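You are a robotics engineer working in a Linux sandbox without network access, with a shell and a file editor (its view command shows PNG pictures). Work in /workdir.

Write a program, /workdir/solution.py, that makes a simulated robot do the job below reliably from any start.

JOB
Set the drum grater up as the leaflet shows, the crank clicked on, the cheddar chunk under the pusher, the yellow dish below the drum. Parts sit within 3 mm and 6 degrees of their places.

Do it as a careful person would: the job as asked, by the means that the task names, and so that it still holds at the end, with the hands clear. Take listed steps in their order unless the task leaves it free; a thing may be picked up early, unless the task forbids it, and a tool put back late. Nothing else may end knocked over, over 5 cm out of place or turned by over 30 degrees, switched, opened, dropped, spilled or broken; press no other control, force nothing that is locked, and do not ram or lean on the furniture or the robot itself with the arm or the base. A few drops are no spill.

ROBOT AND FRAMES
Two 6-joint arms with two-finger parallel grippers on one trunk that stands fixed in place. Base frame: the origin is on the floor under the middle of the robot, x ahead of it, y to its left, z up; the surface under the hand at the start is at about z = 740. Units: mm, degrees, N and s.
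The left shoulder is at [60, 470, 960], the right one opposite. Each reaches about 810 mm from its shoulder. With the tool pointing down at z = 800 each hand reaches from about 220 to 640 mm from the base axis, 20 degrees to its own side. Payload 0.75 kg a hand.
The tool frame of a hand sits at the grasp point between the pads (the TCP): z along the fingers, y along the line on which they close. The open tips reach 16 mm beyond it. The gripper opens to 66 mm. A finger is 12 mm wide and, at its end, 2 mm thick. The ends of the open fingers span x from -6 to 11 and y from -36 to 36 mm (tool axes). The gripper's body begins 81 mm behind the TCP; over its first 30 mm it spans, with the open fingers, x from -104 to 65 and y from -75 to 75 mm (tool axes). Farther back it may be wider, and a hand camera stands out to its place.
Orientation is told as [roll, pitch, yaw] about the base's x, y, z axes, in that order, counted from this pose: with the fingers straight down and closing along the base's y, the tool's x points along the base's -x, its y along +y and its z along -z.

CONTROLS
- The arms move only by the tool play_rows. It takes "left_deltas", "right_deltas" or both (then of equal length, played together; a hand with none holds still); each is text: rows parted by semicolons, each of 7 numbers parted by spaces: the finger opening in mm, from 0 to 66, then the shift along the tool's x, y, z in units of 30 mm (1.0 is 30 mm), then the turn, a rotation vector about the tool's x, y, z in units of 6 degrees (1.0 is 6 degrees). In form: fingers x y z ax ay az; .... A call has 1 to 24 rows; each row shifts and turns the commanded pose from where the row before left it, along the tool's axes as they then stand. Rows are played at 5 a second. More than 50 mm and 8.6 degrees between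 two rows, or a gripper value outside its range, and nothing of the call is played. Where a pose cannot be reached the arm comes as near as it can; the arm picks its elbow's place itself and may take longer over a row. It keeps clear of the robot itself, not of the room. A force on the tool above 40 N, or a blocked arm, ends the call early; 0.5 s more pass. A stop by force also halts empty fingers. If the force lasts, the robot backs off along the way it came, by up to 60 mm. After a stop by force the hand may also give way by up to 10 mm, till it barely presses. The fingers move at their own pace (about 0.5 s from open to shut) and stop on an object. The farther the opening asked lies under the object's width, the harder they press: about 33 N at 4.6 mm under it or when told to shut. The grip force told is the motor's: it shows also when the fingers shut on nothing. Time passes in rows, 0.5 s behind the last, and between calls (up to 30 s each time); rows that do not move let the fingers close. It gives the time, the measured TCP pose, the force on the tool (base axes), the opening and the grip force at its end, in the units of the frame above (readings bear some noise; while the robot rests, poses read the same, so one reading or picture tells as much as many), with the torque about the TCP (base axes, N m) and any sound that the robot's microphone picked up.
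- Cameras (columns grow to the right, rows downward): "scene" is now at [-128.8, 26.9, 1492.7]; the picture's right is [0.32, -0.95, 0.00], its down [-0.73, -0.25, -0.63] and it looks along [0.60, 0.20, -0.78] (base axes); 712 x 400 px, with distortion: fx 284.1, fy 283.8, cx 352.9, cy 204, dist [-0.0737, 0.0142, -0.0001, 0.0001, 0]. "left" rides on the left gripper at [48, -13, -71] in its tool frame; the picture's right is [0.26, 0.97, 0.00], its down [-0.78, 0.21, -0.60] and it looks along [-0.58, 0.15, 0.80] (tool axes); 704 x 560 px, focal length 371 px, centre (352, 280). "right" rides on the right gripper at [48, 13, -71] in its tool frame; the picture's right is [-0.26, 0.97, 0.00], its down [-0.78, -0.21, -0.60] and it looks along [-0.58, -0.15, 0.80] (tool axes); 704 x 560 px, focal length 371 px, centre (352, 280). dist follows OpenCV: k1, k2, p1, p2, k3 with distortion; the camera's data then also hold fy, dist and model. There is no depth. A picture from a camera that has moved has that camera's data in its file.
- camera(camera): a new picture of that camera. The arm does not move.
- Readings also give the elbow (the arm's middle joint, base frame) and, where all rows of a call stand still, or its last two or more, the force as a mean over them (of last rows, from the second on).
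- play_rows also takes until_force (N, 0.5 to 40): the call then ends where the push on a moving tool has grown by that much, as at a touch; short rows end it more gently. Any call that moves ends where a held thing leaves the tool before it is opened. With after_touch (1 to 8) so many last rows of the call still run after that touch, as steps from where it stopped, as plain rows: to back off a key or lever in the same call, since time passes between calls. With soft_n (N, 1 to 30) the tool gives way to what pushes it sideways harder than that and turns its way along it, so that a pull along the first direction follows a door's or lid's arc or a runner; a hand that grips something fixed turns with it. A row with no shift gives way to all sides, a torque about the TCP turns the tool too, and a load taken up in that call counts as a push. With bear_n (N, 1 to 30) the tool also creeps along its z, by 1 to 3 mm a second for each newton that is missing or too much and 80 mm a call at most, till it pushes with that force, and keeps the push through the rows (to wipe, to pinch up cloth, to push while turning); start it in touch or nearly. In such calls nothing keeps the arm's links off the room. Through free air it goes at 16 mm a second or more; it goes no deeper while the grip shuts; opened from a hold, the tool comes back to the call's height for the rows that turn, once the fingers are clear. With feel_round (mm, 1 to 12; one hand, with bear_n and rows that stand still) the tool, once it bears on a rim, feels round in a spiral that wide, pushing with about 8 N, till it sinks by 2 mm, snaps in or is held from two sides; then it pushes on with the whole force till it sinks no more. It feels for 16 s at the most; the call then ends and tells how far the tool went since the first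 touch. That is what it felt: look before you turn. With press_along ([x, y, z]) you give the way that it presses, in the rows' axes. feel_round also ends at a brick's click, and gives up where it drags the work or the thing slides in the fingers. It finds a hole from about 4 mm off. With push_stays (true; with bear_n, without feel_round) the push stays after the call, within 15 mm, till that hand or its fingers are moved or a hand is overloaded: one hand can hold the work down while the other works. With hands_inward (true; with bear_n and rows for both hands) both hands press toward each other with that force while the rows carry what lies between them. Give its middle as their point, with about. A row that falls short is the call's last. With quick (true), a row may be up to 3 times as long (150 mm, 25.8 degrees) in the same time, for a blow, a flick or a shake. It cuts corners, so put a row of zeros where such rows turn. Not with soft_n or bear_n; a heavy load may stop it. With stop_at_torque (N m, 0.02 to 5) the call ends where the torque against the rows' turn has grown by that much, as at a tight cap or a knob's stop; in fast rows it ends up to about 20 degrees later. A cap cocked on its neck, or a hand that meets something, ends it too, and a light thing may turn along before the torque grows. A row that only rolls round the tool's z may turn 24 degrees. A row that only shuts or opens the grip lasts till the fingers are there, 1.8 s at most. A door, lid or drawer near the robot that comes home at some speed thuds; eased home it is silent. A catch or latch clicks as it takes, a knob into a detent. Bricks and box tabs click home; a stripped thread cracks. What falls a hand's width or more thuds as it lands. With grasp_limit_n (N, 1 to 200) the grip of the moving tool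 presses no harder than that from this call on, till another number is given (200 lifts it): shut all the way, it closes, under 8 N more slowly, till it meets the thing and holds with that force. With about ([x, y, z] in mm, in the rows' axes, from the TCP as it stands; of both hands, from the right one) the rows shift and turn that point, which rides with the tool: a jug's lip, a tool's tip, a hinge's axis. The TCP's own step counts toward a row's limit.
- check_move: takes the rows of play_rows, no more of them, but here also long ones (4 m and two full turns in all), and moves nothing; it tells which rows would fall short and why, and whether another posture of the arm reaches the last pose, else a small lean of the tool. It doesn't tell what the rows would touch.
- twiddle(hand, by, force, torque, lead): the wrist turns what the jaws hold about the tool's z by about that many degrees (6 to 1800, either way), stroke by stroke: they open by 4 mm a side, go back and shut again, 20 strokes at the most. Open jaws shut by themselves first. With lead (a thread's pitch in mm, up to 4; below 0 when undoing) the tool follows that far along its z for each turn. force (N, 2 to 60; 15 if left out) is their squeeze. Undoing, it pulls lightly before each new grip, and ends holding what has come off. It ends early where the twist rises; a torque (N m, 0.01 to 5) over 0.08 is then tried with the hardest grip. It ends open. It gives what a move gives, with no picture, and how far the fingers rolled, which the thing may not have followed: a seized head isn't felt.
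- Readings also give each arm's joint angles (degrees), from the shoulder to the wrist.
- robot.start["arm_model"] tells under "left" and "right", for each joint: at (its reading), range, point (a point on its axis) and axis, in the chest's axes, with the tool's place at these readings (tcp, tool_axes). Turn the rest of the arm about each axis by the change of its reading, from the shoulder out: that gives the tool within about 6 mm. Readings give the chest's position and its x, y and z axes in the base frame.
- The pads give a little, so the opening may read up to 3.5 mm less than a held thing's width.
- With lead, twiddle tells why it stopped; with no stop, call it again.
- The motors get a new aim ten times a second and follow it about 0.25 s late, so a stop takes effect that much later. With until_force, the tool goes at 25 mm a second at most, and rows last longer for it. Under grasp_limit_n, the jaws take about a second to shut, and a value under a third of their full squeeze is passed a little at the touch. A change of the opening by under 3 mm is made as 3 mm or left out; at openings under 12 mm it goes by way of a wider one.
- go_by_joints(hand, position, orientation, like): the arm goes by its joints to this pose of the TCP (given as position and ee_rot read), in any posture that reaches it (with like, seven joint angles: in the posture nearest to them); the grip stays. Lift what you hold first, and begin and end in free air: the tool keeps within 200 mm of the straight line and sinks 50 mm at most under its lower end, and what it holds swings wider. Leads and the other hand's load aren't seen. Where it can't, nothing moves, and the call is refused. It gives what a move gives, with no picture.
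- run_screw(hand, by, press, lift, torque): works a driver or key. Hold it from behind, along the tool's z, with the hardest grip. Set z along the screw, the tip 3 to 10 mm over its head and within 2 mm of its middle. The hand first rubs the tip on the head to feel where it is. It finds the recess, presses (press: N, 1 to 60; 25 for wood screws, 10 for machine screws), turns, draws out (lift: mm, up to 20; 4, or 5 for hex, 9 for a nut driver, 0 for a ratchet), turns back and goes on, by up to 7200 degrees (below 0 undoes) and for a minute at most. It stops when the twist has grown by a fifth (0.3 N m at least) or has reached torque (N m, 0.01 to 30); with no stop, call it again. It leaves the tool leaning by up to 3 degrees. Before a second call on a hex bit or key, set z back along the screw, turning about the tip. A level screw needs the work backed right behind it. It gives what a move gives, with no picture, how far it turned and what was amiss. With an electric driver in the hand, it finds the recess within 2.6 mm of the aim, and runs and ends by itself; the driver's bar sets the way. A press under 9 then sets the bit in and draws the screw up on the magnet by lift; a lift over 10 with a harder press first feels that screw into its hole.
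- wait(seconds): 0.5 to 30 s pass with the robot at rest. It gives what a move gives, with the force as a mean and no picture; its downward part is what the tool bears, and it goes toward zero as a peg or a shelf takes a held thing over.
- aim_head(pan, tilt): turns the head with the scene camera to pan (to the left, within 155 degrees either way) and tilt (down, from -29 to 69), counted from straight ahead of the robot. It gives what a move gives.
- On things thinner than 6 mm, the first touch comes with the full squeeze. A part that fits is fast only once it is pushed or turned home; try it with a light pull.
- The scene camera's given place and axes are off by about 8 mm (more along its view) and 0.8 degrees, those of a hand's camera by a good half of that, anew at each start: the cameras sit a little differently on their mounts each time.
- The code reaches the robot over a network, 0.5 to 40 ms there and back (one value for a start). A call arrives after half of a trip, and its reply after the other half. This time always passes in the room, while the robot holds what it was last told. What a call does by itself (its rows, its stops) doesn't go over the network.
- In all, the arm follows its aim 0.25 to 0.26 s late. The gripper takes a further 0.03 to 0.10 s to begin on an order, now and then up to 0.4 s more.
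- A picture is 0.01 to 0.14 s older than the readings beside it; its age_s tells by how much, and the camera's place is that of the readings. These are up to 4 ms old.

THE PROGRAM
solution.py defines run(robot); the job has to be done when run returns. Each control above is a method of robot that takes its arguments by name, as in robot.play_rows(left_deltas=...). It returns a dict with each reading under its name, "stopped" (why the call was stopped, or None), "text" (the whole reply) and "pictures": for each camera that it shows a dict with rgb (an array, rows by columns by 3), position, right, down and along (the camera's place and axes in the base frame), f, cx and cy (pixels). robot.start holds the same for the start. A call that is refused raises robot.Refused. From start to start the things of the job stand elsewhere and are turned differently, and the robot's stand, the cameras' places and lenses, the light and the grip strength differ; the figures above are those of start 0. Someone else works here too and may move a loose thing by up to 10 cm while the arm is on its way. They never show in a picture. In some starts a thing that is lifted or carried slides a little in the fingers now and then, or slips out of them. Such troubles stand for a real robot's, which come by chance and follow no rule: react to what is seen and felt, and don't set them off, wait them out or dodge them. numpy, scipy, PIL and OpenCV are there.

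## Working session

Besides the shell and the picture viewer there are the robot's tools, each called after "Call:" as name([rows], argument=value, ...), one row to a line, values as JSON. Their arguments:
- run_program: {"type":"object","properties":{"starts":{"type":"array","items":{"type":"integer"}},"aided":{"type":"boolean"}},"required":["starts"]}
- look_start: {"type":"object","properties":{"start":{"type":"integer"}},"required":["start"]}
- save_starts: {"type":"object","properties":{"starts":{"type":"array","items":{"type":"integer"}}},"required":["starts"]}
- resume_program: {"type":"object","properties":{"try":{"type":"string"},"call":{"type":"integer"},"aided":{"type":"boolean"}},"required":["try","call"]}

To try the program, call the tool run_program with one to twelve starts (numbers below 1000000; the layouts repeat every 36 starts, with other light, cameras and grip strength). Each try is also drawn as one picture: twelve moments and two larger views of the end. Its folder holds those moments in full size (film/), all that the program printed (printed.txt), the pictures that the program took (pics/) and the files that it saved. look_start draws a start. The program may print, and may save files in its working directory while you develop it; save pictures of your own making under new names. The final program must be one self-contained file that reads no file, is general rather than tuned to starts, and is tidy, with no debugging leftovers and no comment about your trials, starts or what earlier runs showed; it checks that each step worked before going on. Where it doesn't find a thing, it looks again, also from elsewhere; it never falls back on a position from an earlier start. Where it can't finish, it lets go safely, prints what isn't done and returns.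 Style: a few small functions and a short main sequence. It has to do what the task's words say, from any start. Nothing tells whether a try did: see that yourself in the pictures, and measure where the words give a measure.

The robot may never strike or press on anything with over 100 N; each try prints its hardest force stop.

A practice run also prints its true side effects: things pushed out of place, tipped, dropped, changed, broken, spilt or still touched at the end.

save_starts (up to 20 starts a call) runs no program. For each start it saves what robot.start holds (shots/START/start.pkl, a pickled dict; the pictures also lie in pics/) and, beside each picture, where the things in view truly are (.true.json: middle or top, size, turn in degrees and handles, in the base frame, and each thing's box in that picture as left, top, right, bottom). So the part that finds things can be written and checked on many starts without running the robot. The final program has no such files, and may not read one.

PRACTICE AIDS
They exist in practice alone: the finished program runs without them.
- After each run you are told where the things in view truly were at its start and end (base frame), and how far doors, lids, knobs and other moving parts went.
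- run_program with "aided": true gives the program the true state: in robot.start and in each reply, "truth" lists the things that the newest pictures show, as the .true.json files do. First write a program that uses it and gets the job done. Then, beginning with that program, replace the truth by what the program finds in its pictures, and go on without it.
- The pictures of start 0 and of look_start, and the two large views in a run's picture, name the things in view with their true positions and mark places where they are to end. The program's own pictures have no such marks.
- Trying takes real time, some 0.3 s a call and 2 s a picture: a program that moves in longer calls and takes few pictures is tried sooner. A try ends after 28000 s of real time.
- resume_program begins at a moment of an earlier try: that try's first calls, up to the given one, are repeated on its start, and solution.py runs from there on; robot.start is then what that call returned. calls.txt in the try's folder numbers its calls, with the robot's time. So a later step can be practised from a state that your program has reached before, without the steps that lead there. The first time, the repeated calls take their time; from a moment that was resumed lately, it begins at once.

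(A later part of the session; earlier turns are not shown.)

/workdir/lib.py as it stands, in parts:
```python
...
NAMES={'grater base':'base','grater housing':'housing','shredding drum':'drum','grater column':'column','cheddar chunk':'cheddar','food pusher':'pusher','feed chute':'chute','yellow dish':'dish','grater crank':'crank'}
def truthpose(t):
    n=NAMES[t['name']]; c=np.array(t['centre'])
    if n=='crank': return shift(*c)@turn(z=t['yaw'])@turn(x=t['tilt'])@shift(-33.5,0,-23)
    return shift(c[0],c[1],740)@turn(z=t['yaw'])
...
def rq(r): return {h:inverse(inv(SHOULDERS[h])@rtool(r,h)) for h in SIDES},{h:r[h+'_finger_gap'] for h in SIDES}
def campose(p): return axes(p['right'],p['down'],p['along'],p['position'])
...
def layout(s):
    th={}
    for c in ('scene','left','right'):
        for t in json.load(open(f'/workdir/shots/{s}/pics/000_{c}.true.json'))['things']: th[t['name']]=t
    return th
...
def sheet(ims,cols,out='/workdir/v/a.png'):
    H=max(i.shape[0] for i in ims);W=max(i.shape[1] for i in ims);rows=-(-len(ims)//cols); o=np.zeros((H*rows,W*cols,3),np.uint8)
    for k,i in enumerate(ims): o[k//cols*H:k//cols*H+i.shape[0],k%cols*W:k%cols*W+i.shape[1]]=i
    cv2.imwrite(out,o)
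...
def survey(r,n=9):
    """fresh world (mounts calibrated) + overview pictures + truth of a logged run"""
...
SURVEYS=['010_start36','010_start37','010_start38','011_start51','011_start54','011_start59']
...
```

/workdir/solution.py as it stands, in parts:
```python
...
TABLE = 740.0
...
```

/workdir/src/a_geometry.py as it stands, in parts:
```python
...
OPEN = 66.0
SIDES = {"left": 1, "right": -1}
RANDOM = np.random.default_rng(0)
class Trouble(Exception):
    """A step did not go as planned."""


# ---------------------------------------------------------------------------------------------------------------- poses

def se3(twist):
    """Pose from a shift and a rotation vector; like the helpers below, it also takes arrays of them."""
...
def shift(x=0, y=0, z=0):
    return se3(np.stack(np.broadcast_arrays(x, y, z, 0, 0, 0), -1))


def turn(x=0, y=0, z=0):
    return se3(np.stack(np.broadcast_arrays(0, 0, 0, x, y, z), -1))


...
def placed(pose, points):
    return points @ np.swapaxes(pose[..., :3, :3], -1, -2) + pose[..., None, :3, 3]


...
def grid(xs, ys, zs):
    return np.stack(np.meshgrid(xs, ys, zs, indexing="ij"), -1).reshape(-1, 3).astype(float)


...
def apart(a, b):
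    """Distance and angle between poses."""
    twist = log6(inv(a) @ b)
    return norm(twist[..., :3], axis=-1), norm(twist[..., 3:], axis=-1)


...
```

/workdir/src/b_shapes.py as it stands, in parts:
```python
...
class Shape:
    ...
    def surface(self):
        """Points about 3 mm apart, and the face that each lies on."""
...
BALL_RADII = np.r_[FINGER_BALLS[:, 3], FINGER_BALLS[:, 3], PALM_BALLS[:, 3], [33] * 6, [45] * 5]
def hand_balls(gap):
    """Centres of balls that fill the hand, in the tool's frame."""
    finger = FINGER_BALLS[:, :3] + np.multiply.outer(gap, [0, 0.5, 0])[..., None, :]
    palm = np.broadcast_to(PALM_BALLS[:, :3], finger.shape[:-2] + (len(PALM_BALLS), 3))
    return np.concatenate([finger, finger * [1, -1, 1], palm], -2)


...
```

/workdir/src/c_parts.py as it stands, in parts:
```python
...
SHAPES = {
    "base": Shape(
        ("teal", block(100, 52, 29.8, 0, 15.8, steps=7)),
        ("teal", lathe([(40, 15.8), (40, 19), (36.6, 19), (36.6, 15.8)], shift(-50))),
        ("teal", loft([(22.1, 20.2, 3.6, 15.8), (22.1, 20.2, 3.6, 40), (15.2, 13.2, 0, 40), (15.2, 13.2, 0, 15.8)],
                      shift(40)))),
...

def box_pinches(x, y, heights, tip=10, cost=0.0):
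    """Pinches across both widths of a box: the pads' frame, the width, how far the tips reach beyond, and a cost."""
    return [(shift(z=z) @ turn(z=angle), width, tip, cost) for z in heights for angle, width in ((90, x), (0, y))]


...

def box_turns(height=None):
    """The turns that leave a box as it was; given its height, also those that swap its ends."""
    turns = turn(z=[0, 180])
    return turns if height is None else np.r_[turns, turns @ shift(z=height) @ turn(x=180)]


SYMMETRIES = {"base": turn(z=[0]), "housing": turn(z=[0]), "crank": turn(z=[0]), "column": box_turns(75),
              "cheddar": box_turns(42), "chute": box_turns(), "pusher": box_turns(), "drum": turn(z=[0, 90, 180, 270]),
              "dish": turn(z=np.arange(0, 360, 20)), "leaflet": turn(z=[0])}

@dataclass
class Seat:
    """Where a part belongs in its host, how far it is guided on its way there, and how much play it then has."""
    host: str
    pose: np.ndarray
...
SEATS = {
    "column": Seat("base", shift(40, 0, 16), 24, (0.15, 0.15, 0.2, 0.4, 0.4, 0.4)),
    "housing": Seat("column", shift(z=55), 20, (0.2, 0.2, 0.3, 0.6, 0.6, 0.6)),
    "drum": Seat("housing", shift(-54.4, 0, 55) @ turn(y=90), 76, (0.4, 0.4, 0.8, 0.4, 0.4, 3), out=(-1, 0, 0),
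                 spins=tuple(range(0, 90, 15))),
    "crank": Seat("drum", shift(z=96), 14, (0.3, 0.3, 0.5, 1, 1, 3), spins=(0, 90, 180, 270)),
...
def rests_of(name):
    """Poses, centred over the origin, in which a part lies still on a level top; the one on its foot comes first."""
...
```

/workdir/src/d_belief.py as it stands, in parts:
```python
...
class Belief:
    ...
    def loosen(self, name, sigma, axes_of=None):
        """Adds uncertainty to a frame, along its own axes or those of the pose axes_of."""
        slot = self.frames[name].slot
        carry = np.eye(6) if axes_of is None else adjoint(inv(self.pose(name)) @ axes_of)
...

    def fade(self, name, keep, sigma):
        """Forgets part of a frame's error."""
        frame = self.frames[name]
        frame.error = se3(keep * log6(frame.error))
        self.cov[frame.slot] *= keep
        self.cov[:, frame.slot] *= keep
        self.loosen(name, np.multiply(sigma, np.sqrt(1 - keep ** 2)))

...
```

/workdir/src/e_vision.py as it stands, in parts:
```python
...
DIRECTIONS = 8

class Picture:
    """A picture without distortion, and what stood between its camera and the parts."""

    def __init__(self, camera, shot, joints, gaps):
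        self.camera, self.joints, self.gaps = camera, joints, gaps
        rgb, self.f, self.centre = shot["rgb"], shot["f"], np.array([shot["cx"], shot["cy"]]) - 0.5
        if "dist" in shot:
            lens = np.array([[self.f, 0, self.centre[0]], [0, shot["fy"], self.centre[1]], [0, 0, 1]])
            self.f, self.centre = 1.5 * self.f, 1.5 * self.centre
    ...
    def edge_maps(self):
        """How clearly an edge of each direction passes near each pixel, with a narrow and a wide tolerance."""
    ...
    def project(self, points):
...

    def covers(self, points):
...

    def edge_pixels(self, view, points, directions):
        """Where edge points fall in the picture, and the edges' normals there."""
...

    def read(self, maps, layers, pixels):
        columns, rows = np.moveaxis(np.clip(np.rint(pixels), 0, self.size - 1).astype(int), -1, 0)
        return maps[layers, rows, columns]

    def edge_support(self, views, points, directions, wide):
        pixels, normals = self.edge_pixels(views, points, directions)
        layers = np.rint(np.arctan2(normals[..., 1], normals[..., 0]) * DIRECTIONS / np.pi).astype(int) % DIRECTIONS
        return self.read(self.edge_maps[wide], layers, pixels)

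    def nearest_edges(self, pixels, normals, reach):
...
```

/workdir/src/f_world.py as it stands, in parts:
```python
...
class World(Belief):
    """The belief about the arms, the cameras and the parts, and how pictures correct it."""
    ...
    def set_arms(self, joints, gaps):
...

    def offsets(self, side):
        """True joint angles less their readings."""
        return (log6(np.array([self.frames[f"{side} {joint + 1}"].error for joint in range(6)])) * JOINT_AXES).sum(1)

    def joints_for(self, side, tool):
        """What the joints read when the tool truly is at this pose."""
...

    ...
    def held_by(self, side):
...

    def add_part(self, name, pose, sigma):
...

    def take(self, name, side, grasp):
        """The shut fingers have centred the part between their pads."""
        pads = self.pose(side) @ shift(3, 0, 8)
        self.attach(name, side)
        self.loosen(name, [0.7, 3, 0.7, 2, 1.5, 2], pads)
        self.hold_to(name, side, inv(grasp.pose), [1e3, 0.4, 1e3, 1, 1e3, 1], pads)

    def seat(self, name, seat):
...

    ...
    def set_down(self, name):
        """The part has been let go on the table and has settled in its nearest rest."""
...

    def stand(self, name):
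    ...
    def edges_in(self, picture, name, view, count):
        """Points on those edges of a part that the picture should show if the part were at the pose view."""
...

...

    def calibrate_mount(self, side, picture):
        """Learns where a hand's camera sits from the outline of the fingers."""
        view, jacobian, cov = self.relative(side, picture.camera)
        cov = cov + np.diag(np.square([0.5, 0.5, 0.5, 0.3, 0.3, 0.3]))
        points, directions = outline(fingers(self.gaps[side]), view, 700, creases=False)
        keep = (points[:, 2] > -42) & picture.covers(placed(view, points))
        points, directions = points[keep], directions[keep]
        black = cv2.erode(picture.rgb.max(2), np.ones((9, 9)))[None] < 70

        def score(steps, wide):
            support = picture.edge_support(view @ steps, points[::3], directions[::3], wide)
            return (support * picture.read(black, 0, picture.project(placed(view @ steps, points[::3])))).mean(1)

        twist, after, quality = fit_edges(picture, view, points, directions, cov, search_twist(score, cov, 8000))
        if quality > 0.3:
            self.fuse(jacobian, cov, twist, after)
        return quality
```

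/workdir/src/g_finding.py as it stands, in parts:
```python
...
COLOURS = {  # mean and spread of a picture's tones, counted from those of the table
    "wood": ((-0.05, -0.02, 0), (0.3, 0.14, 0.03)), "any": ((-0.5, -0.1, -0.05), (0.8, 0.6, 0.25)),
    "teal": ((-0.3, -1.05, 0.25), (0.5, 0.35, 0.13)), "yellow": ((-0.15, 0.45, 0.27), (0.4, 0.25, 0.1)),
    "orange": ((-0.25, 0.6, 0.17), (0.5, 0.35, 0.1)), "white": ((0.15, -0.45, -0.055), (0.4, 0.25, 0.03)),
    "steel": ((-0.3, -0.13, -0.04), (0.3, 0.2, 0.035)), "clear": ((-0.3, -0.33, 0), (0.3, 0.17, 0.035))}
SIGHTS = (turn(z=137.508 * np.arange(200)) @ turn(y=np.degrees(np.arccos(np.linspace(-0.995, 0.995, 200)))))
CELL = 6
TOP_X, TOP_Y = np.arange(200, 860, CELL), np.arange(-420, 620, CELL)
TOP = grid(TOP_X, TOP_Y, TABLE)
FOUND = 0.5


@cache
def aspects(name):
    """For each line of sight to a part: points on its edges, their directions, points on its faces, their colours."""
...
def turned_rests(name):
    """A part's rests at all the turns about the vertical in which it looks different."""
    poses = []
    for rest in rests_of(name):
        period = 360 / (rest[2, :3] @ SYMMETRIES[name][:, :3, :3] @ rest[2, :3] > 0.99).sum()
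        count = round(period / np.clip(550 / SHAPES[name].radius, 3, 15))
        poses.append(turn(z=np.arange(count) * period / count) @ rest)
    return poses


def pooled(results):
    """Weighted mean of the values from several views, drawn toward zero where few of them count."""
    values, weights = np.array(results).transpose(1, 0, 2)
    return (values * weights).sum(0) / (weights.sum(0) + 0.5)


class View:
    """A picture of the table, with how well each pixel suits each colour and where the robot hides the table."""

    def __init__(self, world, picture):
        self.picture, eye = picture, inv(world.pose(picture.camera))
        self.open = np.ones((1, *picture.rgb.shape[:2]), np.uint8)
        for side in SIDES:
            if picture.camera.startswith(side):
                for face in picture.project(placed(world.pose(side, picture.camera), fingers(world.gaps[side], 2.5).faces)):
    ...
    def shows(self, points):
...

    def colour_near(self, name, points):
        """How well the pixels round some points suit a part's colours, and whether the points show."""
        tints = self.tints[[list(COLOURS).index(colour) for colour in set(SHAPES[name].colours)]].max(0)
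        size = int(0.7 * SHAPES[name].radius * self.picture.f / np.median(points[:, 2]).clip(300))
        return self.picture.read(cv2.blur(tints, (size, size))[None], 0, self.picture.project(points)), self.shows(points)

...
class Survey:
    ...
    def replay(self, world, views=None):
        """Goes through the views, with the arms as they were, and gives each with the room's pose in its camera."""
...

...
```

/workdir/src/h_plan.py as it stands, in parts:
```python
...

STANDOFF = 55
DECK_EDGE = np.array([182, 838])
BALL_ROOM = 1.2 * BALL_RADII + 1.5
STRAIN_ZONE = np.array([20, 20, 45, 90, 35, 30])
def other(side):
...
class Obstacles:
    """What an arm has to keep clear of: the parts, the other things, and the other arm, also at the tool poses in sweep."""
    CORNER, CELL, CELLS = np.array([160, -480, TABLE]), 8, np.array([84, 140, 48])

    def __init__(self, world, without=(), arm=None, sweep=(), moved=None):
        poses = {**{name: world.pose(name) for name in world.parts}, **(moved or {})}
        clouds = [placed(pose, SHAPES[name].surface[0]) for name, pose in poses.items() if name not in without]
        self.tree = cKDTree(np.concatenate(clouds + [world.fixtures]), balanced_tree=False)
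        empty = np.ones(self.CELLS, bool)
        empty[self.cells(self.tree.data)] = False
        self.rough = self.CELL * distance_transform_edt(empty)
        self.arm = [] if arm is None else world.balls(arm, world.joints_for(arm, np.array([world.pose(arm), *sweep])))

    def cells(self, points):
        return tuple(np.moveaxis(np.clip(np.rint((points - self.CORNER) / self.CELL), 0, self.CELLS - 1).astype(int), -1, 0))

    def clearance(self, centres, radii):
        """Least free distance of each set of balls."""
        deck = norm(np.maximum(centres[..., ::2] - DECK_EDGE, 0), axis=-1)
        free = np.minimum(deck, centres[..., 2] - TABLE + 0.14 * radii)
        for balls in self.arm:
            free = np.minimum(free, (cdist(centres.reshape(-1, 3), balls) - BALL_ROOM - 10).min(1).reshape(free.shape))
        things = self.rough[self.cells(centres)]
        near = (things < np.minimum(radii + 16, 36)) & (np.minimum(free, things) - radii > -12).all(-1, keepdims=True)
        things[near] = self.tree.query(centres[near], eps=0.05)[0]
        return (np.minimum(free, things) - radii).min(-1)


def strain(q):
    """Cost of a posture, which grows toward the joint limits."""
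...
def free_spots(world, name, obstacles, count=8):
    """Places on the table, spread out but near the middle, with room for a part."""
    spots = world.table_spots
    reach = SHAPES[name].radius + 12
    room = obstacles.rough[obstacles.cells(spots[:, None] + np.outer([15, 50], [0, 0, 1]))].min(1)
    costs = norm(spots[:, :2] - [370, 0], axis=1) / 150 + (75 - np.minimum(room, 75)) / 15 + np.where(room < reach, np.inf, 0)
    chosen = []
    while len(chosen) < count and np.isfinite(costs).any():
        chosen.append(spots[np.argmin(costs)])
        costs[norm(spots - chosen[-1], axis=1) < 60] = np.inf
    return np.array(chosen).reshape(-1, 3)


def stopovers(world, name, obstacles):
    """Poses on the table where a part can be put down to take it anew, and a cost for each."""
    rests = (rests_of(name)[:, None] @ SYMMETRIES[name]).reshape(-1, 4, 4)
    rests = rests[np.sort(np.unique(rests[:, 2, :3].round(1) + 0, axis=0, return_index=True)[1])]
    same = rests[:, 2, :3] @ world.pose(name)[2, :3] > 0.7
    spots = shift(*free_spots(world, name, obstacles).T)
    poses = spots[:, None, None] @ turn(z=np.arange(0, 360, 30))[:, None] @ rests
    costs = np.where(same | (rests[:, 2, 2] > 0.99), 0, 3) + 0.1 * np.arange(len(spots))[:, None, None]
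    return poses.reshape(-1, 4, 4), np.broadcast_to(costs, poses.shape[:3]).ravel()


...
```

```bash
cd /workdir && python3 - <<'E'
s=open('src/g_finding.py').read()
a=s.index('    def colour_near(self')
s=s[:a]+'''    def blobs(self, name, points):
        """How much more the pixels at some points suit a part's colours than those round them, and whether they show."""
        tints = self.tints[[list(COLOURS).index(colour) for colour in set(SHAPES[name].colours)]].max(0)
        size = int(0.8 * SHAPES[name].radius * self.picture.f / np.median(points[:, 2]).clip(300))
        contrast = cv2.blur(tints, (size, size)) - cv2.blur(tints, (4 * size, 4 * size))
        return self.picture.read(contrast[None], 0, self.picture.project(points)), self.shows(points)

    def likeness(self, name, views, nudges):
        """How well a thing's edges and colours match at each pose with each nudge, and the share of it that shows."""
        picture, centres = self.picture, placed(views, SHAPES[name].centre[None])
        sights = np.einsum("nab,na->nb", views[:, :3, :3], centres[:, 0])
        points, directions, spots, colours = (values[(sights @ SIGHTS[:, :3, 2].T).argmax(1)] for values in aspects(name))
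        steps = picture.project(centres + nudges) - picture.project(centres)

        def matches(maps, layers, seen):
            shown = self.shows(seen)
            values = maps.take(picture.index(layers, picture.project(seen))[:, None]
                               + np.rint(steps).clip(-99, 99).astype(int) @ [[1], [picture.size[0]]], mode="clip")
            return (values @ shown[..., None])[..., 0] / (shown.sum(1, keepdims=True) + 1), shown.mean(1, keepdims=True)

        edges, share = matches(picture.edge_maps[1], edge_layers(picture.edge_pixels(views, points, directions)[1]),
                               placed(views, points))
        return edges + 0.5 * matches(self.tints, colours, placed(views, spots))[0], share


class Survey:
    """Pictures of the table from several places, and the search for things in them."""

    def __init__(self, world, pictures):
        self.world, self.leaflets = world, np.zeros((0, 4, 4))
        self.views = [View(world, picture) for picture in world.replay(pictures)]

    def eyes(self, count=None):
        """The first views, each with the room's pose in its camera."""
        pictures = self.world.replay([view.picture for view in self.views[:count]])
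        return [(view, inv(self.world.pose(picture.camera))) for picture, view in zip(pictures, self.views)]

    def vacant(self, points):
        """Which points lie neither under a leaflet nor behind it."""
        across, behind, _ = placed(inv(self.leaflets), points).T
        return ((np.abs(across) > 215) | (behind < -5)).all(-1)

    def track(self, world, name, count=None):
        """Fits a part to the first views and gives the mean quality, which is drawn down if few of them show it."""
        fits = [world.track(name, picture) for picture in world.replay([view.picture for view in self.views[:count]])]
        fits = [fit for fit in fits if fit is not None]
        return (sum(fits) + 0.15) / (len(fits) + 0.5)

    def guesses(self, name, eyes):
        """Poses on the table that are worth a trial: clear of known things, and where the colours stand out."""
        if name == "leaflet":
            feet = grid(np.arange(580, 820, 35), np.arange(-250, 900, 35), TABLE)
            return [shift(*feet[self.vacant(feet)].T) @ turn(z=angle) for angle in np.arange(-130, -50, 2.5)]
        taken, batches = Obstacles(self.world, [name]), []
        for rests in turned_rests(name):
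            centres = TOP + [0, 0, placed(rests[0], SHAPES[name].centre[None])[0, 2]]
            hints = pooled([view.blobs(name, placed(eye, centres)) for view, eye in eyes])
            hints *= self.vacant(TOP) & (taken.rough[taken.cells(centres)] > 12)
            batches += [shift(*spot) @ rests for spot in spread_out(TOP, -hints, 20, 22)]
        return batches

    def candidates(self, name, count):
        """A few unlike poses in which a thing matches the first views best."""
        eyes, shape, nudges = self.eyes(count), SHAPES[name], grid(*[np.arange(-15, 16, 5)] * 2, 0)
        poses, scores, best = [], [], []
        for batch in self.guesses(name, eyes):
            merit = pooled([view.likeness(name, eye @ batch, nudges @ eye[:3, :3].T) for view, eye in eyes])
            poses.append(shift(*nudges[merit.argmax(1)].T) @ batch)
            scores.append(merit.max(1))
        poses, scores, probes = np.concatenate(poses), np.concatenate(scores), shape.centre + 0.5 * shape.radius * np.eye(3)
        least = 0.8 * scores.max()
        while len(best) < 5 and scores.max() > least:
            best.append(poses[scores.argmax()])
            for twin in placed(best[-1] @ SYMMETRIES[name], probes):
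                scores[norm(placed(poses, probes) - twin, axis=2).max(1) < 8 + 0.2 * shape.radius] = 0
        return best

    def locate(self, name, searched=None, checked=None):
        """A copy of the world with a thing added where it fits best, or None; so many views are searched and checked."""
        best, least, spread = None, FOUND, 15 if searched else 4
        for pose in self.candidates(name, searched):
            trial = deepcopy(self.world)
            trial.add_part(name, pose, [1] * 6)
            trial.loosen(name, [spread, spread, 1, 1, 1, 5], shift(*placed(pose, SHAPES[name].centre[None])[0]))
            trial.stand(name)
            quality = self.track(trial, name, checked)
            DEBUG.append((name, quality, trial.pose(name)))
            if quality > least:
                best, least = trial, quality
        return best
DEBUG=[]
'''
s=s.replace('''    values, weights = np.array(results).transpose(1, 0, 2)
    return (values * weights).sum(0) / (weights.sum(0) + 0.5)
''','''    return sum(values * weights for values, weights in results) / (sum(weights for _, weights in results) + 0.5)


def spread_out(points, costs, count, spacing):
    """The cheapest points that keep some distance from each other."""
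    chosen = []
    while len(chosen) < count and np.isfinite(costs).any():
        chosen.append(points[np.argmin(costs)])
        costs = np.where(norm(points - chosen[-1], axis=1) < spacing, np.inf, costs)
    return np.reshape(chosen, (-1, 3))
''')
s=s.replace("np.clip(550 / SHAPES[name].radius, 3, 15)","min(700 / SHAPES[name].radius, 15)")
open('src/g_finding.py','w').write(s)
s=open('src/e_vision.py').read()
s=s.replace('''    def read(self, maps, layers, pixels):
        columns, rows = np.moveaxis(np.clip(np.rint(pixels), 0, self.size - 1).astype(int), -1, 0)
        return maps[layers, rows, columns]
''','''    def index(self, layers, pixels):
        """Where pixels lie in a flattened stack of maps of the picture's size."""
        return np.clip(np.rint(pixels), 0, self.size - 1).astype(int) @ [1, self.size[0]] + layers * self.size.prod()

    def read(self, maps, layers, pixels):
        return maps.reshape(-1, *maps.shape[3:])[self.index(layers, pixels)]
''').replace('''        layers = np.rint(np.arctan2(normals[..., 1], normals[..., 0]) * DIRECTIONS / np.pi).astype(int) % DIRECTIONS
        return self.read(self.edge_maps[wide], layers, pixels)
''','''        return self.read(self.edge_maps[wide], edge_layers(normals), pixels)
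''').replace('''class Picture:''','''def edge_layers(normals):
    return np.rint(np.arctan2(normals[..., 1], normals[..., 0]) * DIRECTIONS / np.pi).astype(int) % DIRECTIONS


class Picture:''')
open('src/e_vision.py','w').write(s)
s=open('src/f_world.py').read()
s=s.replace('''    def offsets(self, side):''','''    def replay(self, pictures):
        """Goes through earlier pictures with the arms set as they then were."""
        now = self.joints, self.gaps
        for picture in pictures:
            self.set_arms(picture.joints, picture.gaps)
            yield picture
        self.set_arms(*now)

    def offsets(self, side):''')
open('src/f_world.py','w').write(s)
s=open('src/h_plan.py').read()
a=s.index("    chosen = []\n"); b=s.index("def stopovers")
s=s[:a]+"    return spread_out(spots, costs, count, 60)\n\n\n"+s[b:]
open('src/h_plan.py','w').write(s)
E
cat > t.py <<'E'
from lib import *
def err(n,M,th):
    T=truthpose([t for k,t in th.items() if NAMES.get(k)==n][0]); d,a=apart(M@shift(*SHAPES[n].centre),T@SYMMETRIES[n]@shift(*SHAPES[n].centre)); k=a.argmin(); return f'{d[k]:.0f}/{a[k]:.0f}'
for r in SURVEYS:
    w,pics,th,L=survey(r); t0=time.time(); S=Survey(w,pics); out=[r]
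    for n in ['leaflet','leaflet','base','housing','dish','drum','cheddar','pusher','column','crank','chute']:
        DEBUG.clear(); t=S.locate(n,1 if n in('leaflet','base') else None,1 if n=='leaflet' else None)
        out.append(n[:4]+' '+' '.join(f'{q:.2f}({err(n,M,th) if n!="leaflet" else (M@shift(0,96))[:2,3].round()})' for _,q,M in sorted(DEBUG,key=lambda d:-d[1])[:2]))
        if n=='leaflet': S.leaflets=np.r_[S.leaflets,[t.pose(n)]] if t else S.leaflets
        elif t: w.__dict__=t.__dict__
    print(' | '.join(out),round(time.time()-t0))
E
python3 t.py
```

```text
010_start36 | leaf 0.69([819.  12.]) | leaf 0.69([818.  16.]) 0.67([855. 591.]) | base 0.70(8/0) 0.40(14/179) | hous 0.72(8/1) 0.67(7/179) | dish 0.61(6/7) 0.43(4/180) | drum 0.59(7/3) 0.58(7/43) | ched 0.56(9/1) 0.48(10/90) | push 0.66(8/0) 0.46(13/90) | colu 0.74(6/0) 0.47(5/88) | cran 0.57(7/3) 0.39(380/160) | chut 0.61(8/1) 0.40(8/180) 16
010_start37 | leaf 0.63([809.   3.]) | leaf 0.72([868. 621.]) 0.63([801.   0.]) | base 0.73(10/0) 0.44(7/179) | hous 0.76(10/1) 0.68(10/179) | dish 0.69(9/5) 0.39(9/180) | drum 0.62(11/0) 0.61(11/45) | ched 0.68(10/1) 0.57(11/90) | push 0.63(10/0) 0.48(118/41) | colu 0.75(10/0) 0.52(11/88) | cran 0.72(10/3) | chut 0.59(10/2) 0.42(8/84) 12
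010_start38 | leaf 0.72([800. 697.]) 0.66([745.  50.]) | leaf 0.66([745.  49.]) | base 0.75(9/1) 0.41(14/179) | hous 0.74(11/0) 0.63(10/179) | dish 0.59(8/3) 0.37(1/180) | drum 0.59(10/1) 0.55(10/42) | ched 0.74(10/1) 0.49(11/90) | push 0.83(6/0) 0.46(300/180) | colu 0.67(7/1) 0.49(88/83) | cran 0.75(9/3) 0.34(14/18) | chut 0.64(7/1) 0.36(7/82) 13
011_start51 | leaf 0.73([796. 676.]) 0.63([768.  55.]) | leaf 0.63([768.  55.]) | base 0.79(5/0) 0.77(4/0) | hous 0.66(8/1) 0.64(7/179) | dish 0.64(5/2) | drum 0.62(8/4) 0.62(8/37) | ched 0.73(9/0) 0.55(10/90) | push 0.71(10/1) 0.41(8/89) | colu 0.70(10/1) 0.48(10/86) | cran 0.65(11/3) 0.35(268/179) | chut 0.65(10/1) 0.36(11/80) 13
011_start54 | leaf 0.64([738.  16.]) | leaf 0.72([793. 651.]) 0.64([735.  16.]) | base 0.72(1/0) 0.42(23/169) | hous 0.66(2/0) 0.60(4/178) | dish 0.68(1/10) 0.42(8/180) | drum 0.67(4/24) 0.67(4/6) | ched 0.71(4/1) 0.56(6/90) | push 0.76(4/1) 0.45(376/180) | colu 0.73(5/1) 0.51(4/84) | cran 0.57(3/3) | chut 0.63(3/0) 0.39(8/95) 13
011_start59 | leaf 0.72([745. 557.]) 0.63([696. -30.]) | leaf 0.64([696. -30.]) | base 0.70(6/0) 0.51(13/180) | hous 0.61(6/0) 0.57(6/180) | dish 0.58(10/2) | drum 0.65(7/37) 0.64(8/7) | ched 0.70(6/1) 0.49(11/90) | push 0.63(6/1) 0.38(8/81) | colu 0.64(6/1) 0.44(8/83) | cran 0.63(5/3) | chut 0.63(6/1) 0.44(6/180) 12
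```

```bash
cd /workdir && python3 - <<'E'
s=open('src/g_finding.py').read()
s=s.replace('''    def vacant(self, points):
        """Which points lie neither under a leaflet nor behind it."""
        across, behind, _ = placed(inv(self.leaflets), points).T
        return ((np.abs(across) > 215) | (behind < -5)).all(-1)
''','''    def vacant(self, points, margin=5):
        """Which points lie neither under a leaflet nor behind it."""
        across, behind, _ = placed(inv(self.leaflets), points).T
        return ((np.abs(across) > 210 + margin) | (behind < -margin)).all(-1)
''').replace("feet[self.vacant(feet)]","feet[self.vacant(feet, 150)]")
s=s.replace('''DEBUG=[]
''','''
    def find_leaflets(self):
        self.leaflets = self.leaflets[:0]
        while len(self.leaflets) < 2 and (found := self.locate("leaflet", 1, 1)):
            self.leaflets = np.r_[self.leaflets, [found.pose("leaflet")]]

    def map_table(self):
        """Notes how far each place is from the table's edge, and what stands on the table besides the parts."""
        world, heights = self.world, np.array([0, 7, 15, 23, 31])
        cells = TOP + np.outer(heights, [0, 0, 1])[:, None]
        things = [(name, world.pose(name)) for name in world.parts] + [("leaflet", pose) for pose in self.leaflets]
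        shown = bare = 0
        for view, eye in self.eyes():
            picture, seen, clear = view.picture, placed(eye, cells), view.open.copy()
            for name, pose in things:
                hull = cv2.convexHull(picture.project(placed(eye @ pose, SHAPES[name].corners)).astype(np.int32))
                cv2.fillConvexPoly(clear[0], hull, 0)
                cv2.polylines(clear[0], [hull], True, 0, 9)
            counts = picture.covers(seen) & (picture.read(clear, 0, picture.project(seen)) > 0)
            shown, bare = shown + counts, bare + (counts & (picture.read(view.tints, 0, picture.project(seen)) > 0.4))
        wood = ((bare[0] >= 2) & (bare[0] > 0.5 * shown[0])).reshape(len(TOP_X), -1).astype(np.uint8)
        wood = cv2.morphologyEx(wood, cv2.MORPH_OPEN, np.ones((5, 5)))
        top = cv2.fillConvexPoly(0 * wood, cv2.convexHull(cv2.findNonZero(wood)), 1)
        world.margins = CELL * distance_transform_edt(top).ravel()
        clutter = cells[1:][(shown[1:] >= 3) & (bare[1:] == 0) & (world.margins > 20)]
        world.fixtures = np.concatenate([clutter, *placed(self.leaflets, SHAPES["leaflet"].surface[0][::2])])
DEBUG=[]
''')
open('src/g_finding.py','w').write(s)
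s=open('src/f_world.py').read()
s=s.replace('''    def calibrate_mount(self''','''    def best_turn(self, name, pictures):
        """Turns a part to the one of its look-alike poses whose edges the pictures show best; gives the lead it has."""
        turns, votes = LOOKALIKES[name], 0
        for picture in self.replay(pictures):
            views = self.pose(name, picture.camera) @ turns
            seen = [self.edges_in(picture, name, view, 600) for view in views]
            votes += np.array([(picture.edge_support(view, *edges, False) - 0.25).sum() for view, edges in zip(views, seen)])
        self.frames[name].rest = self.frames[name].rest @ self.frames[name].error @ turns[votes.argmax()]
        self.frames[name].error = np.eye(4)
        return votes

    def calibrate_mount(self''')
open('src/f_world.py','w').write(s)
s=open('src/c_parts.py').read()
s=s.replace('''

@dataclass
class Seat:''','''LOOKALIKES = {"housing": turn(z=[0, 180]), "drum": turn(z=np.arange(-42, 48, 6))}


@dataclass
class Seat:''')
open('src/c_parts.py','w').write(s)
E
cat > t.py <<'E'
from lib import *
def err(n,M,th):
    T=truthpose([t for k,t in th.items() if NAMES.get(k)==n][0]); d,a=apart(M@shift(*SHAPES[n].centre),T@SYMMETRIES[n]@shift(*SHAPES[n].centre)); k=a.argmin(); return f'{d[k]:.0f}/{a[k]:.0f}'
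ims=[]
for r in SURVEYS:
    w,pics,th,L=survey(r); t0=time.time(); S=Survey(w,pics); S.find_leaflets()
    for n in ['base','housing','dish','drum','cheddar','pusher','column','crank','chute']:
        w.__dict__=S.locate(n,1 if n=='base' else None).__dict__
    for n in LOOKALIKES: v=w.best_turn(n,pics); print(n,(v-v.max()).round(),err(n,w.pose(n),th))
    S.find_leaflets(); S.map_table(); print((S.leaflets@shift(0,96))[:,:2,3].round().tolist(),L['truth']['leaflet']['centre'])
    im=np.zeros((len(TOP_X),len(TOP_Y),3),np.uint8); im[...,1]=np.minimum(w.margins.reshape(im.shape[:2]),40)*3
    def put(P,c):
        for p in P[np.argsort(P[:,2])]:
            i,j=int(round((p[0]-200)/6)),int(round((p[1]+420)/6))
            if 0<=i<im.shape[0] and 0<=j<im.shape[1]: im[i,j]=c(p)
    put(w.fixtures,lambda p:(0,0,min(255,100+4*(p[2]-740))))
    for n in w.parts: put(placed(w.pose(n),SHAPES[n].surface[0]),lambda p:(255,200,200))
    ims.append(cv2.resize(im[::-1,::-1],None,fx=3,fy=3,interpolation=0))
sheet(ims,3)
E
python3 t.py
```

```text
housing [  0. -85.] 10/1
drum [-24. -20. -20. -13. -10.  -1.  -2.   0.  -2.  -6. -14. -13. -30. -22. -20.] 8/3
[[825.0, 20.0], [869.0, 601.0]] [815.0, 36.0, 873.0]
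housing [  0. -55.] 11/1
drum [-29. -22. -29. -27. -23. -12.  -3.  -7.   0.  -1.  -0.  -5. -14. -18. -16.] 11/6
[[817.0, -7.0], [871.0, 614.0]] [799.0, -2.0, 873.0]
housing [  0. -29.] 12/1
drum [-24. -32. -31. -32. -22. -26. -25.  -9. -18. -11. -20.   0. -28. -16. -31.] 10/7
[[759.0, 47.0], [818.0, 701.0]] [750.0, 62.0, 873.0]
housing [  0. -48.] 10/1
drum [-27. -26. -33. -23. -28. -16. -12. -11.   0.  -2.  -7.  -9. -15. -20. -24.] 10/3
[[782.0, 45.0], [807.0, 675.0]] [771.0, 33.0, 873.0]
housing [-5.  0.] 4/180
drum [-25. -18. -27. -18. -27. -20. -15. -18.  -6.  -8.  -1. -12.   0. -13.  -7.] 6/6
[[808.0, 656.0], [753.0, 11.0]] [749.0, 17.0, 873.0]
housing [  0. -10.] 8/0
drum [-13. -17. -17. -16. -15. -14. -18. -11. -10.   0.  -6.  -3.  -8. -14. -18.] 8/2
[[749.0, 564.0], [706.0, -34.0]] [709.0, -31.0, 873.0]
```

View /workdir/v/a.png

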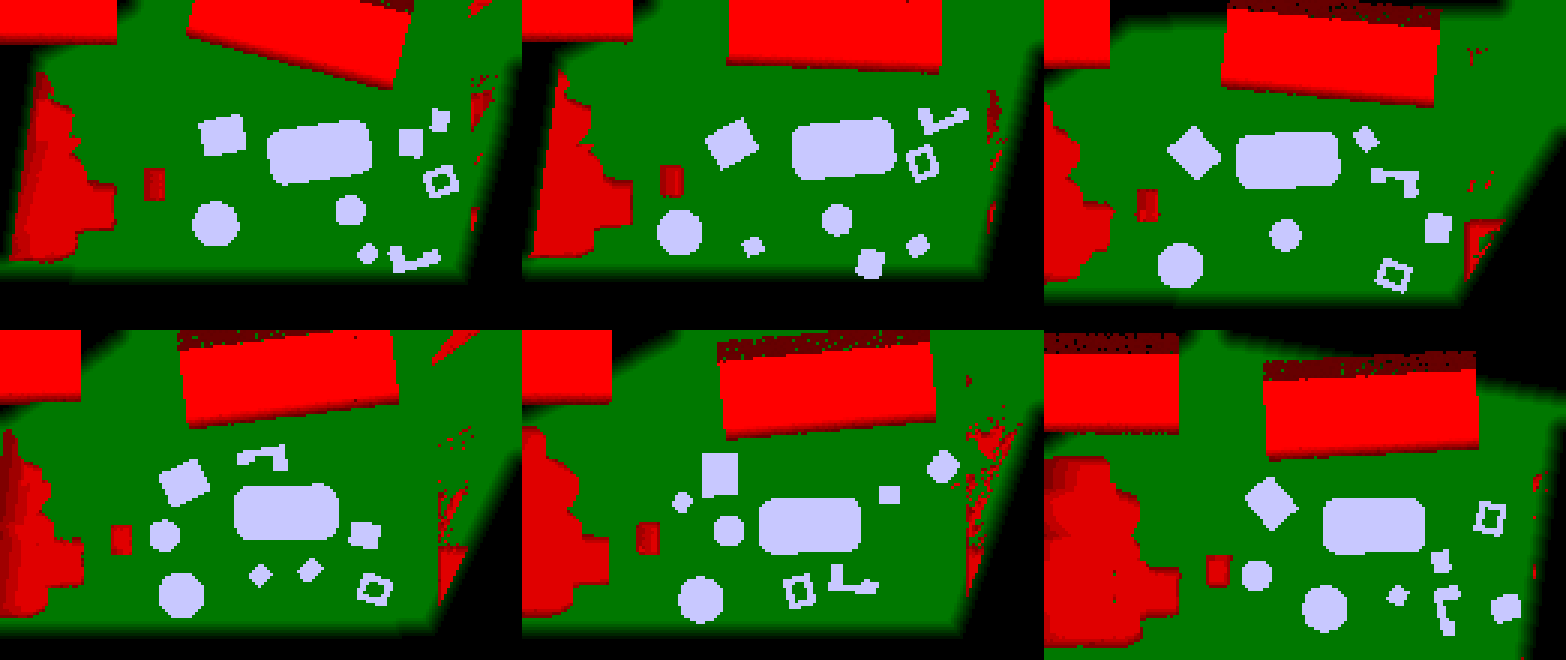

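```bash
cd /workdir && python3 - <<'E'
s=open('src/g_finding.py').read()
a=s.index("        wood = ((bare[0] >= 2)"); b=s.index("        clutter = cells[1:]")
s=s[:a]+'''        wood, (x, y, _) = bare[0] - 0.75 * shown[0], TOP.T
        world.margins = np.minimum(table_edge(wood * ((x < 360) & (np.abs(y - 80) < 230)), 0),
                                   table_edge(wood * ((y < -100) & (np.abs(x - 470) < 180)), 90))
'''+s[b:]
s=s.replace('''class View:''','''def table_edge(wood, inward):
    """How far each place lies inside the straight edge, facing about this way, that best parts wood from the rest."""
    depths = turn(z=inward + np.arange(-6, 6.1, 0.5))[:, :3, 0] @ TOP.T
    order = np.argsort(-depths)
    angle, rank = np.unravel_index(wood[order].cumsum(1).argmax(), order.shape)
    return depths[angle] - depths[angle, order[angle, rank]]


class View:''')
s=s.replace('''            DEBUG.append((name, quality, trial.pose(name)))
''','').replace('''DEBUG=[]
''','''
    def confirm(self, name):
        """Sees whether a part still is where it was, and learns from it if so."""
        trial = deepcopy(self.world)
        if trial.frames[name].parent == "room":
            trial.set_down(name)
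        if (there := self.track(trial, name) > FOUND):
            self.world.adopt(trial)
        return there

    def find_parts(self):
        """Confirms the known parts and searches for the others; gives those that are nowhere to be seen."""
        world = self.world
        self.find_leaflets()
        for name in SEARCH_ORDER:
            if name in world.parts and self.confirm(name):
                continue
            found = self.locate(name, None if world.parts else 1)
            if found:
                world.adopt(found)
            elif name == "base":
                return [name]
            elif name in world.loose:
                world.forget(name)
        self.find_leaflets()
        self.map_table()
        return [name for name in SEARCH_ORDER if name not in world.parts]


''').replace('''FOUND = 0.5
''','''FOUND = 0.5
SEARCH_ORDER = "base", "housing", "dish", "drum", "cheddar", "pusher", "column", "crank", "chute"
''').replace("taken, batches = Obstacles(self.world, [name]), []","taken, batches = Obstacles(self.world, self.world.borne_by(name)), []")
open('src/g_finding.py','w').write(s)

s=open('src/f_world.py').read()
s=s.replace('''    def take(self''','''    def forget(self, name):
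        """Drops a part, and those that sat on it, from what is known."""
        self.parts = [part for part in self.parts if part not in self.borne_by(name)]

    def adopt(self, trial):
        vars(self).update(vars(trial))

    def borne_by(self, name):
        """A part and all that sit on it."""
        return [name] + [part for child in self.parts if self.frames[child].parent == name for part in self.borne_by(child)]

    @property
    def loose(self):
        return [name for name in SEATS if name in self.parts and self.frames[name].parent == "room"]

    @property
    def undone(self):
        return [name for name in SEATS if name not in self.borne_by("base")]

    def take(self''')
s=s.replace('''        self.frames[name].rest = self.frames[name].rest @ self.frames[name].error @ turns[votes.argmax()]
        self.frames[name].error = np.eye(4)
        return votes
''','''        frame = self.frames[name]
        frame.rest, frame.error = frame.rest @ frame.error @ turns[votes.argmax()], np.eye(4)
        return votes.max() - np.median(votes)
''')
open('src/f_world.py','w').write(s)

s=open('src/c_parts.py').read()
a=s.index("def box_pinches"); b=s.index("def box_turns")
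s=s[:a]+'''@dataclass
class Pinch:
    """A place to grip: the pads' frame, the width, how far the tips reach beyond, and whether it will do for seating."""
    frame: np.ndarray
    width: float
    tip: float
    cost: float = 0.0
    seats: bool = True


def box_pinches(x, y, heights, tip, cost=0.0):
    """Pinches across both widths of a box."""
    return [Pinch(shift(z=z) @ turn(z=angle), width, tip, cost) for z in heights for angle, width in ((90, x), (0, y))]


def round_pinches(frame, width, tip, cost=0.0, seats=True):
    return [Pinch(frame @ turn(z=angle), width, tip, cost, seats) for angle in range(0, 180, 15)]


PINCHES = {
    "base": box_pinches(44.3, 40.3, [31], 9),
    "column": box_pinches(30, 26, [18, 37.5, 57], 12),
    "housing": box_pinches(49.7, 41.6, [96], 7)[:1] + box_pinches(49.7, 41.6, [93], 9)[1:] + box_pinches(41.7, 38, [10], 8, 1),
    "drum": round_pinches(shift(z=4), 55.6, 6, 1) + [pinch for z in (30, 50, 68)
                                                      for pinch in round_pinches(shift(z=z), 55.6, 9, seats=False)],
    "crank": [Pinch(shift(z=15) @ turn(z=90), 24.2, 6), Pinch(shift(z=12), 24.2, 8),
              Pinch(shift(34, 0, 4.5) @ turn(x=90), 9, 6, seats=False), *round_pinches(shift(68.2, 0, 34), 22, 7, 0.5, False)],
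    "cheddar": box_pinches(38, 30, [9, 21, 33], 9),
    "chute": box_pinches(48.9, 40.9, [30, 46], 12),
    "pusher": box_pinches(52, 44, [61], 7) + box_pinches(40.4, 32.1, [22, 42], 10, 0.3),
    "dish": [Pinch(turn(z=angle) @ shift(0, 39.9, 33) @ turn(x=-12.8), 2, 9) for angle in range(0, 360, 20)],
}


'''+s[b:]
open('src/c_parts.py','w').write(s)

s=open('src/h_plan.py').read()
s=s.replace('''    def __init__(self, world, without=(), arm=None, sweep=(), moved=None):
        poses = {**{name: world.pose(name) for name in world.parts}, **(moved or {})}
        clouds = [placed(pose, SHAPES[name].surface[0]) for name, pose in poses.items() if name not in without]
''','''    def __init__(self, world, without=(), arm=None, sweep=(), ghosts=()):
        things = [*((name, world.pose(name)) for name in world.parts if name not in without), *ghosts]
        clouds = [placed(pose, SHAPES[name].surface[0]) for name, pose in things]
''').replace('''"""What an arm has to keep clear of: the parts, the other things, and the other arm, also at the tool poses in sweep."""''',
'''"""What an arm has to keep clear of: the things on the table, ghosts of parts where they will be, and the other arm.

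    That arm counts where it is and at the tool poses in sweep.
    """''')
a=s.index("@dataclass\nclass Grasp"); 
s=s[:a]+'''@dataclass
class Grasp:
    """Tool poses in a part's frame, each with the width between the pads, a cost and whether it will do for seating."""
    pose: np.ndarray
    width: np.ndarray
    cost: np.ndarray
    seats: np.ndarray

    def __getitem__(self, index):
        return Grasp(*(values[index] for values in vars(self).values()))

    @property
    def opening(self):
        return np.minimum(self.width + 16, OPEN)


def joined(grasps):
    return Grasp(*map(np.concatenate, zip(*(vars(some).values() for some in grasps))))


def approaches(pinches):
    """All ways to come at the pinches."""
    angles, flips = (values.ravel() for values in np.meshgrid(np.arange(0, 360, 15), [0, 180]))
    return joined(Grasp(pinch.frame @ turn(y=angles) @ turn(z=flips) @ shift(-3, 0, pinch.tip - 16),
                        *(np.full(len(angles), value) for value in (pinch.width, pinch.cost, pinch.seats))) for pinch in pinches)


@cache
def grasps_of(name):
    """The grasps of a part that leave the open fingers clear of it."""
    grasps = approaches(PINCHES[name])
    tree = cKDTree(SHAPES[name].surface[0])
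    balls = placed(grasps.pose @ shift(z=-np.arange(0, 50, 6))[:, None], hand_balls(grasps.opening))
    return grasps[(tree.query(balls)[0] - 1.1 * BALL_RADII[:balls.shape[-2]]).min((0, 2)) > 1.5]


def grasp_costs(world, obstacles, grasps, poses, lift=UP):
    """Cost for each hand, pose of a part and grasp, where the hand can come at the part and carry it off by lift."""
    tools = poses[:, None] @ grasps.pose
    costs = np.full((len(SIDES), *tools.shape[:2]), np.inf)
    level = np.nonzero(tools[..., 2, 2] < 0.1)
    tools = tools[level]
    stations = np.array([tools, tools @ shift(z=-STANDOFF), shift(*lift) @ tools, tools @ shift(z=-15)])
    for side, side_costs in zip(SIDES, costs):
        q = world.joints_for(side, stations)
        effort = strain(q).max(0) + np.where(np.abs(q - q[0]).max((0, 2)) > 40, np.inf, 0)
        fine = np.isfinite(effort)
        where, room = tuple(index[fine] for index in level), np.full(fine.sum(), 50.0)
        for posture in q[:, fine]:
            free = room > 0
            balls = world.balls(side, posture[free], grasps.opening[where[1][free]])[:, :-5]
            room[free] = np.minimum(room[free], obstacles.clearance(balls, BALL_ROOM[:-5]))
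        side_costs[where] = np.where(room > 0, effort[fine] + np.maximum(1 - room / 12, 0) ** 2, np.inf)
    return costs + grasps.cost / 2


def first_grasps(world, name, obstacles, held):
    """A part's grasps and their costs for each hand where it is; if it is held, by that grasp alone."""
    grasps = grasps_of(name)
    if held is None:
        return grasps, grasp_costs(world, obstacles, grasps, world.pose(name)[None])[:, 0]
    side = world.frames[name].parent
    grasps = joined([replace(held, pose=world.pose(side, name))[None], grasps])
    costs = np.full((len(SIDES), len(grasps.cost)), np.inf)
    costs[list(SIDES).index(side), 0] = 0
    return grasps, costs


def seat_poses(name, seat):
    """All poses in which a part sits right in its host."""
    return (seat.pose @ turn(z=seat.spins)[:, None] @ SYMMETRIES[name]).reshape(-1, 4, 4)


def stopovers(world, name, obstacles, count=8):
    """Poses on the table, spread out but near the middle, where a part can be put down, and a cost for each."""
    reach = SHAPES[name].radius
    room = obstacles.rough[obstacles.cells(TOP[:, None] + np.outer([15, 50], [0, 0, 1]))].min(1)
    costs = norm(TOP[:, :2] - [370, 0], axis=1) / 150 + (75 - np.minimum(room, 75)) / 15
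    spots = spread_out(TOP, np.where((room < reach + 12) | (world.margins < reach + 8), np.inf, costs), count, 60)
    rests = (rests_of(name)[:, None] @ SYMMETRIES[name]).reshape(-1, 4, 4)
    rests = rests[np.sort(np.unique(rests[:, 2, :3].round(1) + 0, axis=0, return_index=True)[1])]
    same = rests[:, 2, :3] @ world.pose(name)[2, :3] > 0.7
    poses = shift(*spots.T)[:, None, None] @ turn(z=np.arange(0, 360, 30))[:, None] @ rests
    costs = np.where(same | (rests[:, 2, 2] > 0.99), 0, 3) + 0.1 * np.arange(len(spots))[:, None, None]
    return poses.reshape(-1, 4, 4), np.broadcast_to(costs, poses.shape[:3]).ravel()


@dataclass
class Move:
    """One hand takes a part by a grasp and brings it to one of some poses."""
    side: str
    grasp: Grasp
    pose: np.ndarray
    index: int


def cheapest(costs, grasps, poses, name):
    """The move with the least of the costs, which are given for each hand, pose and grasp."""
    if np.isinf(costs.min(initial=np.inf)):
        raise Stuck(f"no way to take the {name} and bring it there")
    side, index, grasp = np.unravel_index(costs.argmin(), costs.shape)
    return Move(list(SIDES)[side], grasps[grasp], poses[index], index)


def plan_transfer(world, name, goals, entry, goal_costs, held=None):
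    """The first move of the cheapest series that brings a part to one of the goals, which come first among the poses."""
    around = Obstacles(world, [name])
    grasps, pick = first_grasps(world, name, around, held)
    direct = np.full((len(SIDES), len(goals), len(grasps.cost)), np.inf)
    direct[..., grasps.seats] = grasp_costs(world, around, grasps[grasps.seats], goals, entry) + goal_costs[..., None]
    if (pick + direct.min(1)).min() < direct.min() + 5:
        return cheapest(pick[:, None] + direct, grasps, goals, name)
    luck = RANDOM.uniform(0, 3, len(grasps.cost))
    some = np.unique([np.argsort(cost + luck)[:70] for cost in (pick.min(0), direct.min((0, 1)), grasps.cost)])
    stops, stop_costs = stopovers(world, name, around)
    at_stops, ends = grasp_costs(world, around, grasps[some], stops), direct[..., some]
    for _ in range(3):
        onward = (at_stops + ends.min(1)[:, None]).min((0, 2)) + stop_costs + 3
        ends = np.concatenate([direct[..., some], at_stops + onward[:, None]], 1)
    return cheapest(pick[:, None, some] + ends, grasps[some], np.r_[goals, stops], name)


def plan_aside(world, name, ghosts, held=None):
    """The move that puts a part down where it is clear of the ghosts, and can be taken again once they are real."""
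    grasps, pick = first_grasps(world, name, Obstacles(world, [name]), held)
    some = np.argsort(pick.min(0) + RANDOM.uniform(0, 1, len(grasps.cost)))[:min(60, np.isfinite(pick).any(0).sum())]
    later = Obstacles(world, [name] * (held is not None), ghosts=ghosts)
    stops, costs = stopovers(world, name, later, 12)
    return cheapest(pick[:, None, some] + grasp_costs(world, later, grasps[some], stops) + costs[:, None], grasps[some], stops, name)


def plan_guide(world, name, grasps, ways, way_costs, arm=None):
    """The best hand, but for arm, and grasp to lead a part, without lifting it, through the poses of one of the ways."""
    obstacles = Obstacles(world, world.borne_by(name) + [world.held_by(arm)], arm)
    costs = grasp_costs(world, obstacles, grasps, ways.reshape(-1, 4, 4), np.zeros(3))
    costs[[side == arm for side in SIDES]] = np.inf
    return cheapest(costs.reshape(len(SIDES), *ways.shape[:2], -1).max(2) + way_costs[:, None], grasps, ways[:, -1], name)


'''
s=s.replace('''STANDOFF = 55
''','''STANDOFF = 55
UP = np.array([0, 0, 40.0])
''')
open('src/h_plan.py','w').write(s)
s=open('src/a_geometry.py').read()
s=s.replace('''    """A step did not go as planned."""
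''','''    """A step did not go as planned."""


class Stuck(Trouble):
    """No plan was found for a step."""
''')
open('src/a_geometry.py','w').write(s)
E
cat > mkworlds.py <<'E'
# offline worlds for the 36 layouts: true parts, leaflets and table edges from the start's scene picture
from lib import *
W={}
for s in range(36):
    st=pickle.load(open(f'shots/{s}/start.pkl','rb')); w=World(); w.set_arms(*rq(st)); sh=st['pictures']['scene']
    w.frames['scene camera'].rest=campose(sh); pic=Picture('scene camera',sh,w.joints,w.gaps); th=layout(s)
    for n,t in th.items():
        if n in NAMES: w.add_part(NAMES[n],truthpose(t),[.5]*6); w.stand(NAMES[n])
    P={n:w.pose(n) for n in w.parts}
    for n in w.parts: w.track(n,pic)
    S=Survey(w,[pic]); S.find_leaflets(); S.map_table(); v,eye=S.eyes()[0]
    X=placed(eye,TOP); y=(pic.read(v.tints,3,pic.project(X))>.9)&v.shows(X)&(TOP[:,1]>300)&(TOP[:,0]<740)&S.vacant(TOP,20)
    if 'dish' in P: y&=norm(TOP-P['dish'][:3,3]-[25,15,0],axis=1)>80
    if 'cheddar' in P: y&=norm(TOP-P['cheddar'][:3,3],axis=1)>80
    F=[w.fixtures,TOP[y]+[0,0,12]]
    if 'cinnamon tin' in th: F.append(grid(np.arange(-30,31,6),np.arange(-21,22,6),[748,756,764])+[*th['cinnamon tin']['centre'][:2],0])
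    W[s]=dict(parts=P,fixtures=np.concatenate(F),margins=w.margins,leaflets=S.leaflets); m=w.margins.reshape(len(TOP_X),-1)
    print(s,len(P),S.leaflets[:,:2,3].round().astype(int).tolist(),'front',TOP_X[np.argmax(m[:,85]>0)],'right',TOP_Y[np.argmax(m[45]>0)],end='; ')
pickle.dump(W,open('W.pkl','wb'))
E
python3 mkworlds.py
```

```text
0 9 [[727, 56], [758, 611]] front 290 right -312; 1 9 [[709, 0], [757, 611]] front 290 right -312; 2 9 [[707, 712], [654, 32]] front 236 right -216; 3 9 [[689, 88], [759, 710]] front 290 right -210; 4 9 [[673, -61], [709, 620]] front 236 right -312; 5 9 [[713, 20], [754, 610]] front 284 right -318; 6 9 [[710, 70], [771, 730]] front 284 right -210; 7 9 [[668, 66], [706, 664]] front 236 right -270; 8 9 [[683, 11], [759, 667]] front 290 right -258; 9 9 [[753, 32]] front 338 right -210; 10 9 [[653, 22], [706, 613]] front 236 right -312; 11 9 [[673, 75]] front 236 right -210; 12 9 [[708, 118], [761, 762]] front 284 right -156; 13 9 [[660, 95]] front 236 right -210; 14 9 [[601, -114], [707, 559]] front 236 right -360; 15 9 [[680, 25]] front 236 right -276; 16 9 [[694, 41]] front 290 right -210; 17 9 [[703, 69], [755, 713]] front 290 right -210; 18 9 [[657, 9], [706, 658]] front 236 right -264; 19 9 [[708, 713], [664, -17]] front 236 right -210; 20 9 [[653, -46], [702, 661]] front 236 right -258; 21 9 [[692, 48], [753, 609]] front 284 right -312; 22 9 [[717, 28], [756, 607]] front 290 right -312; 23 9 [[619, -42], [663, 562]] front 224 right -366; 24 9 [] front 236 right -210; 25 9 [[608, 104], [707, 664]] front 242 right -258; 26 9 [[622, 24], [712, 667]] front 236 right -264; 27 9 [[715, 45], [759, 472]] front 284 right -258; 28 9 [[758, 181], [808, 759]] front 338 right -156; 29 9 [[652, 15], [703, 661]] front 236 right -264; 30 9 [[709, 661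], [671, 102]] front 236 right -264; 31 9 [[667, 140], [710, 764]] front 236 right -162; 32 9 [[716, 24], [762, 763]] front 284 right -156; 33 9 [] front 338 right -306; 34 9 [[656, 51], [708, 611]] front 236 right -312; 35 9 [[670, 21], [709, 713]] front 236 right -210; 
```

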